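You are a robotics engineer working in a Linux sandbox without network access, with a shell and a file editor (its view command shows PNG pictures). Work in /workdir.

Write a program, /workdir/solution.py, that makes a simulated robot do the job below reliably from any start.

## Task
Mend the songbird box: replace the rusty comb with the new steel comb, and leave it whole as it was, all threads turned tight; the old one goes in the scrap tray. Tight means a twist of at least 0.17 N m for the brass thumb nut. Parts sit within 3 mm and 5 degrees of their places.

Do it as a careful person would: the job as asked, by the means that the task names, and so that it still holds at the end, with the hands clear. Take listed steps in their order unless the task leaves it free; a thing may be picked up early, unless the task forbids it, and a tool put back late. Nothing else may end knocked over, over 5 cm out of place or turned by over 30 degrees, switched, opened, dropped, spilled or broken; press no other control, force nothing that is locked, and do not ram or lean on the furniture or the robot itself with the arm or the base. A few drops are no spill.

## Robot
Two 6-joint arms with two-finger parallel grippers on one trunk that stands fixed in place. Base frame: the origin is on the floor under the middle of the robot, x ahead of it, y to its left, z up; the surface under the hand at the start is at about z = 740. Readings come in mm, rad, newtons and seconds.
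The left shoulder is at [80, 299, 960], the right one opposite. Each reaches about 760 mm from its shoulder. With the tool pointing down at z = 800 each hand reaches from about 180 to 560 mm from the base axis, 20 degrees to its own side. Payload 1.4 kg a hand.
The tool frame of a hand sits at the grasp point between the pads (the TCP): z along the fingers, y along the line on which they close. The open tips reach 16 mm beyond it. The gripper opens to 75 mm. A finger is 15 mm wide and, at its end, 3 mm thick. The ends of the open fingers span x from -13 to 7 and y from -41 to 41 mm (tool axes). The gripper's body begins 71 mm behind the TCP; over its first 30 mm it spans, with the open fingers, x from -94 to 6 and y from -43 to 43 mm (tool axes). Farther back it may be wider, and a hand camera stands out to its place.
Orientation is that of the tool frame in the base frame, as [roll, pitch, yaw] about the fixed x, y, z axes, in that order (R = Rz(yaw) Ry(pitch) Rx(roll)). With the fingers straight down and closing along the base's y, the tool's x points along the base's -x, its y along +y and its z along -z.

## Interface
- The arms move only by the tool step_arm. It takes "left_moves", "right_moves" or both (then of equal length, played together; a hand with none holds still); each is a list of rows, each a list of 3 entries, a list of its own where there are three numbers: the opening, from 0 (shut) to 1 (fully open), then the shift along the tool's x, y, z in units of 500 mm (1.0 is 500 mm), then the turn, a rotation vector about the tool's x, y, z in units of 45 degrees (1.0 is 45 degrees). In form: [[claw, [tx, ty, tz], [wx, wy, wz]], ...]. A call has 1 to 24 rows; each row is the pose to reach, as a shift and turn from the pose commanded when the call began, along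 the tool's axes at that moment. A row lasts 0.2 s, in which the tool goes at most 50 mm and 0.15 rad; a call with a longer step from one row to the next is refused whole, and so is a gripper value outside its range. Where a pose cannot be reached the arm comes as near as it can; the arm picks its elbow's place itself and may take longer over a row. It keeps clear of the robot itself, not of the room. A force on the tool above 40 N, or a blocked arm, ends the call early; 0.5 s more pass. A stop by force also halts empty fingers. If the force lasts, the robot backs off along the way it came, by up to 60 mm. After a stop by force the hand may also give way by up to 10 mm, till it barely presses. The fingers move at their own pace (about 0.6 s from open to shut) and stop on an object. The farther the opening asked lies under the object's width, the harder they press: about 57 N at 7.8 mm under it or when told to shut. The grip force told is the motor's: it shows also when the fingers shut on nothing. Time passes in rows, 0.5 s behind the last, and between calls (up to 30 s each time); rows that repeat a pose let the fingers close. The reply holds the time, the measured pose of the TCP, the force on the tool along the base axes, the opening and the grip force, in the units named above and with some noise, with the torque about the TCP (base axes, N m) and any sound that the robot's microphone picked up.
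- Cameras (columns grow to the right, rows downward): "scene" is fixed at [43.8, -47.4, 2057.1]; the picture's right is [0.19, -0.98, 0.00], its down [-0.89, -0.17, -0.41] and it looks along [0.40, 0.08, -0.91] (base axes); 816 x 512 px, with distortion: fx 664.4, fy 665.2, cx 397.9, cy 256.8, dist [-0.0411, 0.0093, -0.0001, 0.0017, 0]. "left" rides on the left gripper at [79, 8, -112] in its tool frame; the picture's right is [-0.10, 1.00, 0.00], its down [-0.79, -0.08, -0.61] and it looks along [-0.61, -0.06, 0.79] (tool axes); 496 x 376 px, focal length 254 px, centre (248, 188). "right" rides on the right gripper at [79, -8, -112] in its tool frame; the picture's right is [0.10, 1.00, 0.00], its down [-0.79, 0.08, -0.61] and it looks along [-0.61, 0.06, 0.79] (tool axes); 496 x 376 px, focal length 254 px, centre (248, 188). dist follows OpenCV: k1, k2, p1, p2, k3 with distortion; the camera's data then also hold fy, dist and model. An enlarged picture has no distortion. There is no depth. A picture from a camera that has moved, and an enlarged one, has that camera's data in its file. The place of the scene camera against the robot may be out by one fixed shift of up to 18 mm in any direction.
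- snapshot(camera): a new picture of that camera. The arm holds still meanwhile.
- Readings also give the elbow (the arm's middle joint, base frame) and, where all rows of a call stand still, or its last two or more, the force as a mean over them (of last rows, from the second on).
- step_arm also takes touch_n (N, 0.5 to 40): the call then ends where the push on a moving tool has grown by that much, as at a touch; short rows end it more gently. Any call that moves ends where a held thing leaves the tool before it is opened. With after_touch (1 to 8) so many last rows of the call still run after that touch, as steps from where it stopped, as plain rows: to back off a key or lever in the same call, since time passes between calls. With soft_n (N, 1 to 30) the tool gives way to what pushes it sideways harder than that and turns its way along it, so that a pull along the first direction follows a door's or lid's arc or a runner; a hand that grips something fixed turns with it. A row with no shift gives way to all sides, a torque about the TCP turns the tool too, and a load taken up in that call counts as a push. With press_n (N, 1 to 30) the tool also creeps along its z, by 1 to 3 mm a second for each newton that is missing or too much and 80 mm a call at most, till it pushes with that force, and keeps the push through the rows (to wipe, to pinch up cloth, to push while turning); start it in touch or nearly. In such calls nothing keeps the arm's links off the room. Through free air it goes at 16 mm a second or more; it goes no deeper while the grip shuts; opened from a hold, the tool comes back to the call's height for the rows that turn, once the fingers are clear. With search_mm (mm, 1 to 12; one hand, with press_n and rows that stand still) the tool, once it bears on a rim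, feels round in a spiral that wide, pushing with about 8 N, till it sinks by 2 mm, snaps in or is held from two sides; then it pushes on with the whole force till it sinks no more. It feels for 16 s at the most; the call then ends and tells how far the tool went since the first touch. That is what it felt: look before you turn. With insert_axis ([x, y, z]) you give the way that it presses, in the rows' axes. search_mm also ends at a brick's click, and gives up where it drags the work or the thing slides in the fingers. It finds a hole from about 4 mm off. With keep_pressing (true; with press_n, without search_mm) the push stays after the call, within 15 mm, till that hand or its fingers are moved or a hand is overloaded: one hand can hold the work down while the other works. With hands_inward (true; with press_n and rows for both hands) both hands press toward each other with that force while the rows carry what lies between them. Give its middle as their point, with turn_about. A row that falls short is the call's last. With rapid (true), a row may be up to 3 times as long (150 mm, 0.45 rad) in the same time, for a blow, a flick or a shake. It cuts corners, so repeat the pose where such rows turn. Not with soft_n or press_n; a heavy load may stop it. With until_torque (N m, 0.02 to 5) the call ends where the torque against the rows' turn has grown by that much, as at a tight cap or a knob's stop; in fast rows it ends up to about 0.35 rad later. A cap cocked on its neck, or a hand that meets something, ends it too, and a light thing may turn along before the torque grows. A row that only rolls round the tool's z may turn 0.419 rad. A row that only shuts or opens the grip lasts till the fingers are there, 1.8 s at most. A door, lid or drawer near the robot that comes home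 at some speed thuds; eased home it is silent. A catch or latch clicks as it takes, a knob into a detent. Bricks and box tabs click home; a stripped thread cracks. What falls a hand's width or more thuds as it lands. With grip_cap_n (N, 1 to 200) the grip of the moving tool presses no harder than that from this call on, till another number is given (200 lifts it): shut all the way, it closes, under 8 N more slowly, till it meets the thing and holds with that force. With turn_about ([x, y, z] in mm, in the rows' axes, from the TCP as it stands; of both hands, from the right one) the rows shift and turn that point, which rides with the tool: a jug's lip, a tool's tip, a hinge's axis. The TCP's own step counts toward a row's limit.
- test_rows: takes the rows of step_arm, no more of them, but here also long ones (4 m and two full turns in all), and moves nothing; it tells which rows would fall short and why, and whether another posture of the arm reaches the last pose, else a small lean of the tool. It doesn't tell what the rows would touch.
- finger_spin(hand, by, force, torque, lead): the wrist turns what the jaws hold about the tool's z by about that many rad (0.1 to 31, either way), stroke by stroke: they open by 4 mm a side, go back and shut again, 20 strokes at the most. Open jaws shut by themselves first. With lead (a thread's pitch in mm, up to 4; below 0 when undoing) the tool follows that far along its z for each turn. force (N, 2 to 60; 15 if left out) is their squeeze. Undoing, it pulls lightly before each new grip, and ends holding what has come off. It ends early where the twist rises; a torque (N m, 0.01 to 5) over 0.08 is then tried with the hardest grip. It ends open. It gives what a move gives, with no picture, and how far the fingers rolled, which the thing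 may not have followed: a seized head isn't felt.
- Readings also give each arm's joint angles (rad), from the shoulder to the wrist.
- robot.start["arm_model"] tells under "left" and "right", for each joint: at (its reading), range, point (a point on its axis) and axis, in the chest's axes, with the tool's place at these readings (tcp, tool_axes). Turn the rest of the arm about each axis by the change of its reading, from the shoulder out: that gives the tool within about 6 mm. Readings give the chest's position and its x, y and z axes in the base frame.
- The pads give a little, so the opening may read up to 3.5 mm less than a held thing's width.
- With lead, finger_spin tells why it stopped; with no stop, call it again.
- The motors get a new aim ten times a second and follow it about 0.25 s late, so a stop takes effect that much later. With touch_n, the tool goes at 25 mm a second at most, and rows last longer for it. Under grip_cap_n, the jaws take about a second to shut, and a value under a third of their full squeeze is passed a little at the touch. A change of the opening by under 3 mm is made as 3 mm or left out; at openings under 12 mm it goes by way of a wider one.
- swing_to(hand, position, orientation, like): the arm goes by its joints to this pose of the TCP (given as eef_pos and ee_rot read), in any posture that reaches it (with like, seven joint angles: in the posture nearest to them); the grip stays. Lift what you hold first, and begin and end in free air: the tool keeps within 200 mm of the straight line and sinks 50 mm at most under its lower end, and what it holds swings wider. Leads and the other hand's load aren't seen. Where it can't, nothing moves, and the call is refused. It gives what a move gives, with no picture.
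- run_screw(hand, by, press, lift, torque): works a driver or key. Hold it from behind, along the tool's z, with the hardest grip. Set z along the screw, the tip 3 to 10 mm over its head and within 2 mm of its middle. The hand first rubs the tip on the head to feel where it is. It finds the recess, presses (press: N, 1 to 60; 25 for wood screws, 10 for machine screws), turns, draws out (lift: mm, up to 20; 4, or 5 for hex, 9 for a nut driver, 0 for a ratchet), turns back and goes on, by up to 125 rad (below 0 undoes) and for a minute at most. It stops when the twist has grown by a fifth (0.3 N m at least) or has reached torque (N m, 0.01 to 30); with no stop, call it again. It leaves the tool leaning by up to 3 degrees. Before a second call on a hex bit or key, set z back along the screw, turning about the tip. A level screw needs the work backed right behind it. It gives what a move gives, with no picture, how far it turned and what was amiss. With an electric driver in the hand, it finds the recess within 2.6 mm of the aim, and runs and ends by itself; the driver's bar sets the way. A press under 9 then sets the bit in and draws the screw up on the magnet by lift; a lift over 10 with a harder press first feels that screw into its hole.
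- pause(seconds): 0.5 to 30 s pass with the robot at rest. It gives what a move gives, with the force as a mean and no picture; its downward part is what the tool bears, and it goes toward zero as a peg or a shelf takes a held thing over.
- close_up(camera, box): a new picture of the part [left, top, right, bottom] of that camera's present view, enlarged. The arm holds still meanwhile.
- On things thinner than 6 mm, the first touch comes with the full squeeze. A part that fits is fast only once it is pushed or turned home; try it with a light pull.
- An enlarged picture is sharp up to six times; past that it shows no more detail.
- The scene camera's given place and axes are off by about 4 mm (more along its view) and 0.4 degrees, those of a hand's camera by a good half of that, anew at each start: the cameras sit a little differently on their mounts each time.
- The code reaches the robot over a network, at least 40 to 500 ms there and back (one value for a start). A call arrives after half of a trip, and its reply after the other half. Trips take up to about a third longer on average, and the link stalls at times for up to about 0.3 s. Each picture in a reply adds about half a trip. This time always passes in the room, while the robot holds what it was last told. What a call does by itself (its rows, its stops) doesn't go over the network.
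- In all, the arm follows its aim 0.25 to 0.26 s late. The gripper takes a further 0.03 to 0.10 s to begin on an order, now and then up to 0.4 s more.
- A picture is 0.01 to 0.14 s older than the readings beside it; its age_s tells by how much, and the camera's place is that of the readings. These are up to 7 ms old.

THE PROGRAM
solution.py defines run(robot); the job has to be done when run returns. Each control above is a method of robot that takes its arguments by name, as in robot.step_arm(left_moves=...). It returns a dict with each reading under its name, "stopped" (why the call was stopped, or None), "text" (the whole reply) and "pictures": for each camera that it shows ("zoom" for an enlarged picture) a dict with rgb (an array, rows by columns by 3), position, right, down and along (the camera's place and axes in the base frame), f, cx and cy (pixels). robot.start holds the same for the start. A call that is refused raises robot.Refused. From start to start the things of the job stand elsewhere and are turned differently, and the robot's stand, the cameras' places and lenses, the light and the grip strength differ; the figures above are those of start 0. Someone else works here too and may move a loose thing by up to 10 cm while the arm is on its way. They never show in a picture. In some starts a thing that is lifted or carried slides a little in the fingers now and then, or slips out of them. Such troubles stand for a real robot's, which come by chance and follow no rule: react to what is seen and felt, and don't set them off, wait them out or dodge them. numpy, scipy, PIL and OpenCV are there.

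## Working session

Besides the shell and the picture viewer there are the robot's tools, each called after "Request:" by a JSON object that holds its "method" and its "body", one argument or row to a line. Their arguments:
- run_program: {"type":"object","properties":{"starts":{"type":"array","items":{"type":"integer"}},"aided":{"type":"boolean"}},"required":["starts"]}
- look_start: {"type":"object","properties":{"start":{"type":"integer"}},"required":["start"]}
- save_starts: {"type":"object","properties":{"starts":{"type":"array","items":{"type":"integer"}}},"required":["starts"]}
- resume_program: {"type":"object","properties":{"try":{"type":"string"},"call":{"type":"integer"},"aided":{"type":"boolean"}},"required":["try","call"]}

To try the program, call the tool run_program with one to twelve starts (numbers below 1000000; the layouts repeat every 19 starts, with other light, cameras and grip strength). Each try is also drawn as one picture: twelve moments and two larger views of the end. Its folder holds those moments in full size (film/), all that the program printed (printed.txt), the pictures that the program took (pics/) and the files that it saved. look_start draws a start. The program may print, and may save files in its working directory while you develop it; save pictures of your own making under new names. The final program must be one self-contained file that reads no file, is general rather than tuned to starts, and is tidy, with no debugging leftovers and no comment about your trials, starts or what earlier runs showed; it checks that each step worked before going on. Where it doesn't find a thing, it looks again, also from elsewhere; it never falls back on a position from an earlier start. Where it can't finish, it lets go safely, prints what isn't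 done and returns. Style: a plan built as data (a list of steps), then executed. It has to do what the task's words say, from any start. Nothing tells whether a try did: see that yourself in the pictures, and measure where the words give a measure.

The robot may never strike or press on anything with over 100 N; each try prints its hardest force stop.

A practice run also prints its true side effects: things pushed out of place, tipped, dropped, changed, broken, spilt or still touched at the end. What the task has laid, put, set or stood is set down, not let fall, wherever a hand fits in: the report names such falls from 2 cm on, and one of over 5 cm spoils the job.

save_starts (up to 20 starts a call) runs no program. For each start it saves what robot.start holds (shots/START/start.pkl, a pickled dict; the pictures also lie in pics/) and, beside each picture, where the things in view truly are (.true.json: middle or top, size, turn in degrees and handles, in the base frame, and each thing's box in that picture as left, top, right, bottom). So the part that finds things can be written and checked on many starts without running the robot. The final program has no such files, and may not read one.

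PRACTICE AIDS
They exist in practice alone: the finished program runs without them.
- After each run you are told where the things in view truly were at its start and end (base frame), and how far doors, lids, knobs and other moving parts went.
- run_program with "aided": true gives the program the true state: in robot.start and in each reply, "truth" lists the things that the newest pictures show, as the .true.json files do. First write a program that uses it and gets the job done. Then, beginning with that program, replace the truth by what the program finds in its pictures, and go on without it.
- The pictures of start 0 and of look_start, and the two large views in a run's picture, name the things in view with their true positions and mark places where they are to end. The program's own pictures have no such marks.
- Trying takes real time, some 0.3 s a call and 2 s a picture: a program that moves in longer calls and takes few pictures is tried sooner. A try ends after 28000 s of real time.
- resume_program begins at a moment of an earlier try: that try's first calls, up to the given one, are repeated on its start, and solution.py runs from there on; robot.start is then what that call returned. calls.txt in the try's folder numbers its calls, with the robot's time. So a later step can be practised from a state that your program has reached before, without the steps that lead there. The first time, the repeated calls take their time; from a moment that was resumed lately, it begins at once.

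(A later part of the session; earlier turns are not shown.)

```bash
cd /workdir && ls && wc -l src/*.py && cat build.sh dev.sh
```

```text
barfit.py
birdfit.py
build.sh
cal1.pkl
cal1.py
cal2.py
dev.py
dev.sh
dimfit.py
domefit.py
dv.py
e10.py
e11.py
e3.py
e4.py
e5.py
e6.py
e7.py
e8.py
e9.py
ed1.py
ed2.py
ed3.py
ed4.py
ed5.py
ed6.py
ed7.py
ed8.py
ed9.py
exp1.py
exp2.py
fing.py
fing2.py
fits.py
inner.py
kin.py
lastpics.py
mont.py
near.py
o1.txt
o2.txt
old
parts.pkl
pat.py
pics
reach.py
reach2.py
reach3.py
reach4.py
runs
shots
solution.py
src
start0
sub.py
summ.py
t1.py
t10.py
t11.py
t12.py
t13.py
t14.py
t15.py
t16.py
t17.py
t18.py
t19.py
t2.py
t20.py
t21.py
t22.py
t23.py
t24.py
t25.py
t26.py
t27.py
t28.py
t29.py
t3.py
t30.py
t31.py
t32.py
t33.py
t34.py
t35.py
t36.py
t37.py
t38.py
t39.py
t4.py
t40.py
t41.py
t42.py
t43.py
t5.py
t6.py
t7.py
t8.py
t9.py
v
    98 src/a_geom.py
   356 src/b_vis.py
   268 src/c_hand.py
   153 src/d_parts.py
   130 src/e_bench.py
   260 src/f_look.py
   253 src/g_handle.py
   259 src/h_fit.py
   146 src/y_plan.py
   103 src/z_dev.py
  2026 total
cd /workdir; cat src/[a-y]_*.py | grep -v '#dev$' > solution.py; python -c "import ast;ast.parse(open('solution.py').read())"
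# sh dev.sh [RESUME tuple] [until]
cd /workdir; cat src/[a-y]_*.py src/z_dev.py > solution.py; echo "def run(robot): dev_run(robot,PLAN,${1:-None},${2:-None})" >> solution.py; python -c "import ast;ast.parse(open('solution.py').read())"
```

```bash
cd /workdir && cat src/a_geom.py src/b_vis.py
```

```text
import collections
import contextlib
import itertools
import re

import cv2
import numpy as np
from scipy.spatial import ConvexHull
from scipy.spatial.transform import Rotation

DEG = np.pi / 180
X, Y, UP = np.eye(3)


# ---------------------------------------------------------------- poses

def rot(vector):
    return Rotation.from_rotvec(vector).as_matrix()


def rotvec(matrix):
    return Rotation.from_matrix(matrix[:3, :3]).as_rotvec()


def pose(position=(0, 0, 0), axes=None):
    T = np.eye(4)
    T[:3, 3] = position
    if axes is not None:
        T[:3, :3] = axes
    return T


def inv(T):
    return pose(-T[:3, :3].T @ T[:3, 3], T[:3, :3].T)


def apply(T, points):
    return np.asarray(points, float) @ T[:3, :3].T + T[:3, 3]


def nudge(x):
    """The pose for a shift x[:3] and a rotation vector x[3:]."""
    return pose(x[:3], rot(x[3:]))


def as_nudge(T):
    return np.r_[T[:3, 3], rotvec(T)]


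def level(x, y, z, yaw=0.0):
    return pose((x, y, z), rot([0, 0, yaw * DEG]))


def heading(T):
    return np.arctan2(T[1, 0] - T[0, 1], T[0, 0] + T[1, 1]) / DEG


def lean(T):
    return np.arccos(np.clip(T[2, 2], -1, 1)) / DEG


def wrap(degrees, period=360.0):
    return (degrees + period / 2) % period - period / 2


def raised(T, height):
    return pose((0, 0, height)) @ T


def tool(position=(0, 0, 0), yaw=0.0, pitch=0.0):
    """A hand that faces along yaw, its fingers swung forward from straight down by pitch."""
    return pose(position, rot([0, 0, yaw * DEG]) @ rot([0, -pitch * DEG, 0]) @ np.diag([-1.0, 1, -1]))


def unit(v):
    return v / np.linalg.norm(v, axis=-1, keepdims=True)


def turning(a, b):
    """The shortest rotation that takes the direction a to b."""
    axis = np.cross(a, b)
    sine = np.linalg.norm(axis)
    return rot(np.arctan2(sine, np.dot(a, b)) * (axis / sine if sine > 1e-9 else Y))


def spread(shift, turn):
    """Covariance of a pose from its errors in mm and degrees, one number or one per axis each."""
    return np.diag(np.r_[np.broadcast_to(shift, 3), np.broadcast_to(turn, 3) * DEG] ** 2 + 1e-12)


def adjoint(T):
    """Carries a small nudge from the frame T into the frame that T is given in."""
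    A = np.zeros((6, 6))
    A[:3, :3] = A[3:, 3:] = T[:3, :3]
    A[:3, 3:] = np.cross(T[:3, 3], T[:3, :3].T).T
    return A


# ---------------------------------------------------------------- shapes

def line(a, b, step):
    a, b = np.asarray(a, float), np.asarray(b, float)
    n = max(2, int(np.linalg.norm(b - a) / step))
    share = (np.arange(n)[:, None] + 0.5) / n
    return a + share * (b - a), np.tile(unit(b - a), (n, 1))


class Solid:
    """A convex body. It hides what lies behind it and shows no edges."""

    skin = 0.12

    def __init__(self, corners):
        self.corners = np.asarray(corners, float)
        self.planes = np.unique(np.round(ConvexHull(self.corners).equations, 6), axis=0)
        self.bounds = self.corners.min(axis=0), self.corners.max(axis=0)

    def edges(self, eye, step):
        return []

    def gap(self, points):
        """The least distance from the points to the body, or a little less."""
        gaps = np.linalg.norm(points - np.clip(points, *self.bounds), axis=1)
        near = gaps < gaps.min() + 12
        gaps[near] = np.maximum(gaps[near], (points[near] @ self.planes[:, :3].T + self.planes[:, 3]).max(axis=1))
        return gaps.min()

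    def hides(self, eye, points):
        start = self.planes[:, :3] @ eye + self.planes[:, 3] + self.skin
        slope = (points - eye) @ self.planes[:, :3].T
        with np.errstate(divide="ignore", invalid="ignore"):
            t = -start / slope
        enter = np.where(slope < 0, t, 0).max(axis=1)
        leave = np.where(slope >= 0, t, 1).min(axis=1)
        return enter < np.minimum(leave, 1)


class Block(Solid):
    """A cuboid from the corner low to the corner high; with rounded edges only its outline shows."""

    def __init__(self, low, high, rounding=0.0):
        self.low, self.high = np.array(low, float) + rounding, np.array(high, float) - rounding
        self.rounding = rounding
        corners = [[(self.low, self.high)[(k >> i) & 1][i] for i in range(3)] for k in range(8)]
        if rounding:
            ways = unit(np.array([w for w in np.ndindex(3, 3, 3) if w != (1, 1, 1)]) - 1.0)
            corners = [c + rounding * w for c in np.array(corners) for w in ways]
        super().__init__(corners)

    def edges(self, eye, step):
        found, ends = [], (self.low, self.high)
        for i, j, k in ((0, 1, 2), (1, 2, 0), (2, 0, 1)):
            for u, v in np.ndindex(2, 2):
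                a = np.zeros(3)
                a[i], a[j], a[k] = self.low[i], ends[u][j], ends[v][k]
                b = a.copy()
                b[i] = self.high[i]
                facing = [(eye[m] - a[m]) * (2 * s - 1) > self.rounding for m, s in ((j, u), (k, v))]
                if not any(facing) or (self.rounding and all(facing)) or b[i] - a[i] < 1:
                    continue
                out = unit(np.cross(b - a, eye - a))
                out *= self.rounding * np.sign(out[j] * (2 * u - 1) + out[k] * (2 * v - 1))
                found.append(line(a + out, b + out, step))
        return found


class Circle:
    """A level circular edge, such as the rim of a hole."""

    def __init__(self, x, y, z, radius):
        self.centre, self.radius = np.array([x, y, z], float), radius
        self.corners = self.edges(None, radius / 2)[0][0]

    def edges(self, eye, step):
        a = np.linspace(0, 2 * np.pi, max(12, int(2 * np.pi * self.radius / step)), endpoint=False)
        out = np.c_[np.cos(a), np.sin(a), 0 * a]
        return [(self.centre + self.radius * out, np.cross([0, 0, 1], out))]

    def hides(self, eye, points):
        return np.zeros(len(points), bool)


class Drum(Solid):
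    """An upright cylinder; rims tells which of its foot and top show as edges."""

    def __init__(self, x, y, foot, top, radius, rims=(True, True), sides=True):
        self.rims = [Circle(x, y, z, radius) for z in (foot, top)]
        self.shown, self.sides, self.radius = rims, sides, radius
        super().__init__(np.vstack([rim.edges(None, radius / 5)[0][0] for rim in self.rims]))

    def edges(self, eye, step):
        found = [rim.edges(eye, step)[0] for rim, shown in zip(self.rims, self.shown) if shown]
        away = (eye - self.rims[0].centre)[:2]
        distance = np.linalg.norm(away)
        if self.sides and distance > 1.5 * self.radius:
            for sign in (-1, 1):
                a = np.arctan2(away[1], away[0]) + sign * np.arccos(self.radius / distance)
                out = self.radius * np.array([np.cos(a), np.sin(a), 0])
                found.append(line(self.rims[0].centre + out, self.rims[1].centre + out, step))
        return found


class Ball(Solid):
    """A ball of radius 1 round the origin."""

    skin = 0.0

    def __init__(self):
        super().__init__(unit(np.array([w for w in np.ndindex(3, 3, 3) if w != (1, 1, 1)]) - 1.0))

    def edges(self, eye, step):
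        near = 1 / np.linalg.norm(eye)
        points, along = Circle(0, 0, near, np.sqrt(1 - near ** 2)).edges(eye, step)[0]
        axes = turning(UP, eye)
        return [(points @ axes.T, along @ axes.T)]


class Placed:
    """A piece of a shape, stretched by scale and then put at T."""

    def __init__(self, piece, T, scale=(1, 1, 1)):
        self.piece, self.map, self.scale = piece, T @ np.diag([*scale, 1.0]), np.mean(scale)
        self.back = np.linalg.inv(self.map)
        self.corners = apply(self.map, piece.corners)

    def edges(self, eye, step):
        return [(apply(self.map, points), unit(along @ self.map[:3, :3].T))
                for points, along in self.piece.edges(apply(self.back, eye), step / self.scale)]

    def hides(self, eye, points):
        return self.piece.hides(apply(self.back, eye), apply(self.back, points))


class Lines:
    """Straight edges given by their ends."""

    def __init__(self, *ends):
        self.ends = np.array(ends, float)
        self.corners = self.ends.reshape(-1, 3)

    def edges(self, eye, step):
        return [line(a, b, step) for a, b in self.ends]

    def hides(self, eye, points):
        return np.zeros(len(points), bool)


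# ---------------------------------------------------------------- pictures

class View:
    """One picture; mount is the camera's pose in the frame that things are located in."""

    def __init__(self, picture, mount, blockers=()):
        self.rgb, self.mount = picture["rgb"], mount
        self.f, self.centre = float(picture["f"]), np.array([picture["cx"], picture["cy"]]) - 0.5
        self.tone = np.log(cv2.GaussianBlur(self.rgb.astype(np.float32), (0, 0), 0.7) + 12)
        self.free, self.cache = np.ones(self.rgb.shape[:2], np.uint8), {}
        self.blank(blockers)
        gx, gy = (cv2.Sobel(self.tone, cv2.CV_32F, i, 1 - i) / 8 for i in (1, 0))
        self.tensor = [cv2.GaussianBlur((a * b).sum(2), (0, 0), 0.8) for a, b in ((gx, gx), (gy, gy), (gx, gy))]
        energy = (self.tensor[0] + self.tensor[1])[self.free > 0]
        self.grain = np.sqrt(np.percentile(energy, 35)) if energy.size else 0.0

    def blank(self, bodies):
        """Leaves out what these convex bodies, given by their corners, cover."""
        free = np.ones_like(self.free)
        for corners in bodies:
            cv2.fillConvexPoly(free, cv2.convexHull(np.int32(self.pixels(corners))), 0)
        self.free &= cv2.erode(free, np.ones((7, 7), np.uint8), borderValue=0)

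    def reduced(self, factor):
        """The same view with pixels that are larger by a whole factor."""
        rows, columns = np.array(self.free.shape) // factor
        shrink = lambda image: cv2.resize(np.float32(image[:rows * factor, :columns * factor]), (columns, rows),
                                          interpolation=cv2.INTER_AREA)
        cx, cy = (self.centre + 0.5) / factor
        view = View(dict(rgb=shrink(self.rgb), f=self.f / factor, cx=cx, cy=cy), self.mount)
        view.free &= shrink(self.free) > 0.9
        return view

    def pixels(self, points):
        local = apply(inv(self.mount), points)
        return local[..., :2] / np.maximum(local[..., 2:], 1) * self.f + self.centre

    @staticmethod
    def read(image, pixels):
        flat = np.float32(pixels).reshape(-1, pixels.shape[-2], 2)
        out = cv2.remap(image, flat, None, cv2.INTER_LINEAR, borderMode=cv2.BORDER_CONSTANT)
        return out.reshape(pixels.shape[:-1] + image.shape[2:])

    def shows(self, pixels):
        return self.read(self.free * np.float32(1), pixels) > 0.99

    def tint(self, corners):
        """The shares of red and blue in the colour of what a convex body covers."""
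        cover = np.zeros_like(self.free)
        cv2.fillConvexPoly(cover, cv2.convexHull(np.int32(self.pixels(corners))), 1)
        colours = self.rgb[cover & self.free > 0]
        colour = np.median(colours, axis=0) if len(colours) else np.zeros(3)
        return colour[::2] / max(colour.sum(), 1)

    def flow(self, blur):
        """Edge direction as a doubled angle, of length 1 at a clear edge and near 0 in clutter."""
        if 0 not in self.cache:
            xx, yy, xy = self.tensor
            scale = self.free / (xx + yy + (2.5 * self.grain) ** 2 + 1e-4)
            self.cache[0] = np.float32(np.dstack([(xx - yy) * scale, 2 * xy * scale]))
        if blur not in self.cache:
            self.cache[blur] = cv2.GaussianBlur(self.cache[0], (0, 0), blur) * np.float32(max(1, blur / 1.6))
        return self.cache[blur]


class Marks:
    """Points on the edges of a shape that a view would show, were the shape at T."""

    def __init__(self, view, shape, T, others, gap, whole=False):
        self.view = view
        eye = apply(inv(T), view.mount[:3, 3])
        middle = np.vstack([part.corners for part in shape]).mean(axis=0)
        step = gap * np.linalg.norm(eye - middle) / view.f
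        edges = [edge for part in shape for edge in part.edges(eye, step)]
        points, along = (np.vstack([edge[i] for edge in edges]) for i in (0, 1))
        edge_of = np.concatenate([np.full(len(edge[0]), i) for i, edge in enumerate(edges)])
        keep = np.ones(len(points), bool)
        for other, place in [(shape, T), *others]:
            to_other = inv(place) @ T
            for part in other:
                keep &= ~part.hides(apply(to_other, eye), apply(to_other, points))
        pixels = view.pixels(apply(T, points))
        way = view.pixels(apply(T, points + 0.1 * step * along)) - pixels
        keep &= (whole or view.shows(pixels)) & (np.linalg.norm(way, axis=1) > 0.02 * gap)
        self.points, self.edge_of, self.way = points[keep], edge_of[keep], unit(way[keep])
        self.normal = self.way[:, ::-1] * [-1, 1]

    def agreement(self, moved, blur):
        """How well edges in the picture run under each point, for sets of the points in the camera's frame."""
        pixels = moved[..., :2] / np.maximum(moved[..., 2:], 1) * self.view.f + self.view.centre
        flow, (nx, ny) = self.view.read(self.view.flow(blur), pixels), np.float32(self.normal.T)
        return flow[..., 0] * (nx * nx - ny * ny) + flow[..., 1] * (2 * nx * ny)

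    def support(self, T, nudges, blur):
        """The summed agreement for each nudge of T."""
        local = inv(self.view.mount) @ T
        axes, shifts = np.float32(local[:3, :3] @ rot(nudges[:, 3:])), np.float32(apply(local, nudges[:, :3]))
        return self.agreement(np.float32(self.points) @ axes.transpose(0, 2, 1) + shifts[:, None], blur).sum(axis=1)

    def likeness(self, T, shifts, blur):
        """A score for each shift of T that is high only where the edges of all directions agree."""
        local = inv(self.view.mount) @ T
        moved = np.float32(apply(local, self.points)) + np.float32(shifts @ local[:3, :3].T)[:, None]
        weights = np.float32(self.way @ [[1, 0.7, 0, -0.7], [0, 0.7, 1, 0.7]]) ** 6
        means = self.agreement(moved, blur) @ weights / (weights.sum(axis=0) + 1)
        shares = np.sqrt(weights.sum(axis=0) + 1e-6)
        return np.log(np.maximum(means, 0.03)) @ shares / shares.sum()

    def measure(self, T, reach):
        """The way to the nearest clear edge across each point, its weight, and its slope by a nudge of T."""
        view = self.view
        pixels = view.pixels(apply(T, self.points))
        across = np.arange(-reach - 2, reach + 2.01, 0.5)
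        grid = pixels[:, None] + across[:, None] * self.normal[:, None]
        profile = sum(view.read(view.tone, grid + k * self.way[:, None]) for k in (-1.5, 0, 1.5)) / 3
        free = view.shows(grid)
        slope = (profile[:, 2:] - profile[:, :-2]) * (free[:, 2:] & free[:, :-2])[..., None]
        joined = (self.edge_of[1:] == self.edge_of[:-1]) & ((self.way[1:] * self.way[:-1]).sum(1) > 0.98)
        pooled, count = slope.copy(), np.ones(len(slope))
        for here, there in ((slice(1, None), slice(None, -1)), (slice(None, -1), slice(1, None))):
            pooled[here] += slope[there] * joined[:, None, None]
            count[here] += joined
        strength = np.linalg.norm(pooled, axis=2) / count[:, None]
        before, here, after = strength[:, :-2], strength[:, 1:-1], strength[:, 2:]
        clear = here ** 2 / (here ** 2 + (1.5 * view.grain) ** 2 + 4e-5)
        merit = ((here > before) & (here >= after)) * clear * here ** 0.3 * np.exp(-(across[2:-2] / reach) ** 2)
        at = np.arange(len(merit)), merit.argmax(axis=1)
        bend = np.minimum(before[at] - 2 * here[at] + after[at], -1e-9)
        offset = across[2:-2][at[1]] + np.clip(0.25 * (before[at] - after[at]) / bend, -0.5, 0.5)
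        weight = clear[at] ** 2 * (merit[at] > 0)
        rates = [((view.pixels(apply(T @ nudge(1e-4 * e), self.points)) - pixels) * self.normal).sum(1) * 1e4
                 for e in np.eye(6)]
        return offset, weight, np.array(rates).T


class Fit:
    """A shape laid onto the edges in some views, from the guess T with covariance cov (in the shape's axes)."""

    def __init__(self, views, shape, T, cov, others=(), search=True):
        self.views, self.shape, self.others = views, shape, others
        self.guess, self.prior = T, np.linalg.inv(cov)
        self.T, self.cov, self.score, self.share, self.count = T, cov, 0.0, 0.0, 0
        starts = self.search(cov) if search else [T]
        results = [result for result in map(self.refine, starts) if result]
        if results:
            self.score, self.share, self.count, self.T, self.cov = max(results, key=lambda result: result[0])
        self.merit = (self.score + 0.25 * self.count) / (self.count + 30)

    def marks(self, T, gap):
        found = [Marks(view, self.shape, T, self.others, gap) for view in self.views]
        return [marks for marks in found if len(marks.points) > 2]

    def evidence(self):
        """The support with each stretch of the picture counted once, by which quite different poses compare."""
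        total = 0.0
        for marks in self.marks(self.T, 2):
            offset, weight, _ = marks.measure(self.T, 2)
            cells = np.unique(marks.view.pixels(apply(self.T, marks.points)) // 5, axis=0, return_inverse=True)[1].ravel()
            total += (np.bincount(cells, weight * np.exp(-offset ** 2) - 0.3) / np.bincount(cells)).sum()
        return total

    def search(self, cov):
        """A few distinct poses with good support, by sampling round the guess ever more finely."""
        marks = self.marks(self.guess, 5)
        if not marks:
            return []
        rates = np.vstack([m.measure(self.guess, 1)[2] for m in marks])
        metric = rates.T @ rates / len(rates)
        blur = float(np.clip(np.sqrt(np.trace(metric @ cov)) / 3, 1, 8))
        random = np.random.default_rng(0)
        pool = np.vstack([np.zeros(6), random.normal(size=(2500, 6)) @ np.linalg.cholesky(cov).T * 1.2])
        for last in (False, False, False, False, True):
            value = sum(m.support(self.guess, pool, round(blur, 1)) for m in marks)
            value -= 0.002 * len(rates) * np.einsum("ni,ij,nj->n", pool, self.prior, pool)
            if last:
                break
            step = np.linalg.cholesky(np.linalg.inv(2 * self.prior + metric / (0.6 * blur) ** 2))
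            best = self.distinct(pool, value, metric, 0.7 * blur, 24)
            pool = np.vstack([best, np.repeat(best, 50, axis=0) + random.normal(size=(50 * len(best), 6)) @ step.T])
            blur = max(1.0, blur * 0.62)
        return [self.guess @ nudge(x) for x in self.distinct(pool, value, metric, 2.0, 3)]

    @staticmethod
    def distinct(pool, value, metric, apart, count):
        pool, chosen = pool[np.argsort(-value)[:600]], []
        while len(pool) and len(chosen) < count:
            chosen.append(pool[0])
            pool = pool[np.einsum("ni,ij,nj->n", pool - pool[0], metric, pool - pool[0]) > apart ** 2]
        return np.array(chosen)

    def refine(self, T):
        for reach in (4, 3, 2, 2):
            marks = self.marks(T, 3)
            if not marks:
                return None
            offset, weight, rates = (np.concatenate(x) for x in zip(*(m.measure(T, reach) for m in marks)))
            away, x = as_nudge(inv(self.guess) @ T), np.zeros(6)
            for _ in range(6):
                miss = offset - rates @ x
                w = 0.3 * weight / (1 + (miss / (0.35 * reach)) ** 2) ** 2
                info = rates.T @ (rates * w[:, None]) + self.prior
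                x = np.linalg.solve(info, rates.T @ (w * offset) - self.prior @ away)
            T = T @ nudge(x)
        hits, away = weight * np.exp(-(miss / 0.8) ** 2), as_nudge(inv(self.guess) @ T)
        return (hits - 0.25).sum() - 0.5 * away @ self.prior @ away, hits.mean(), len(hits), T, np.linalg.inv(info)
```

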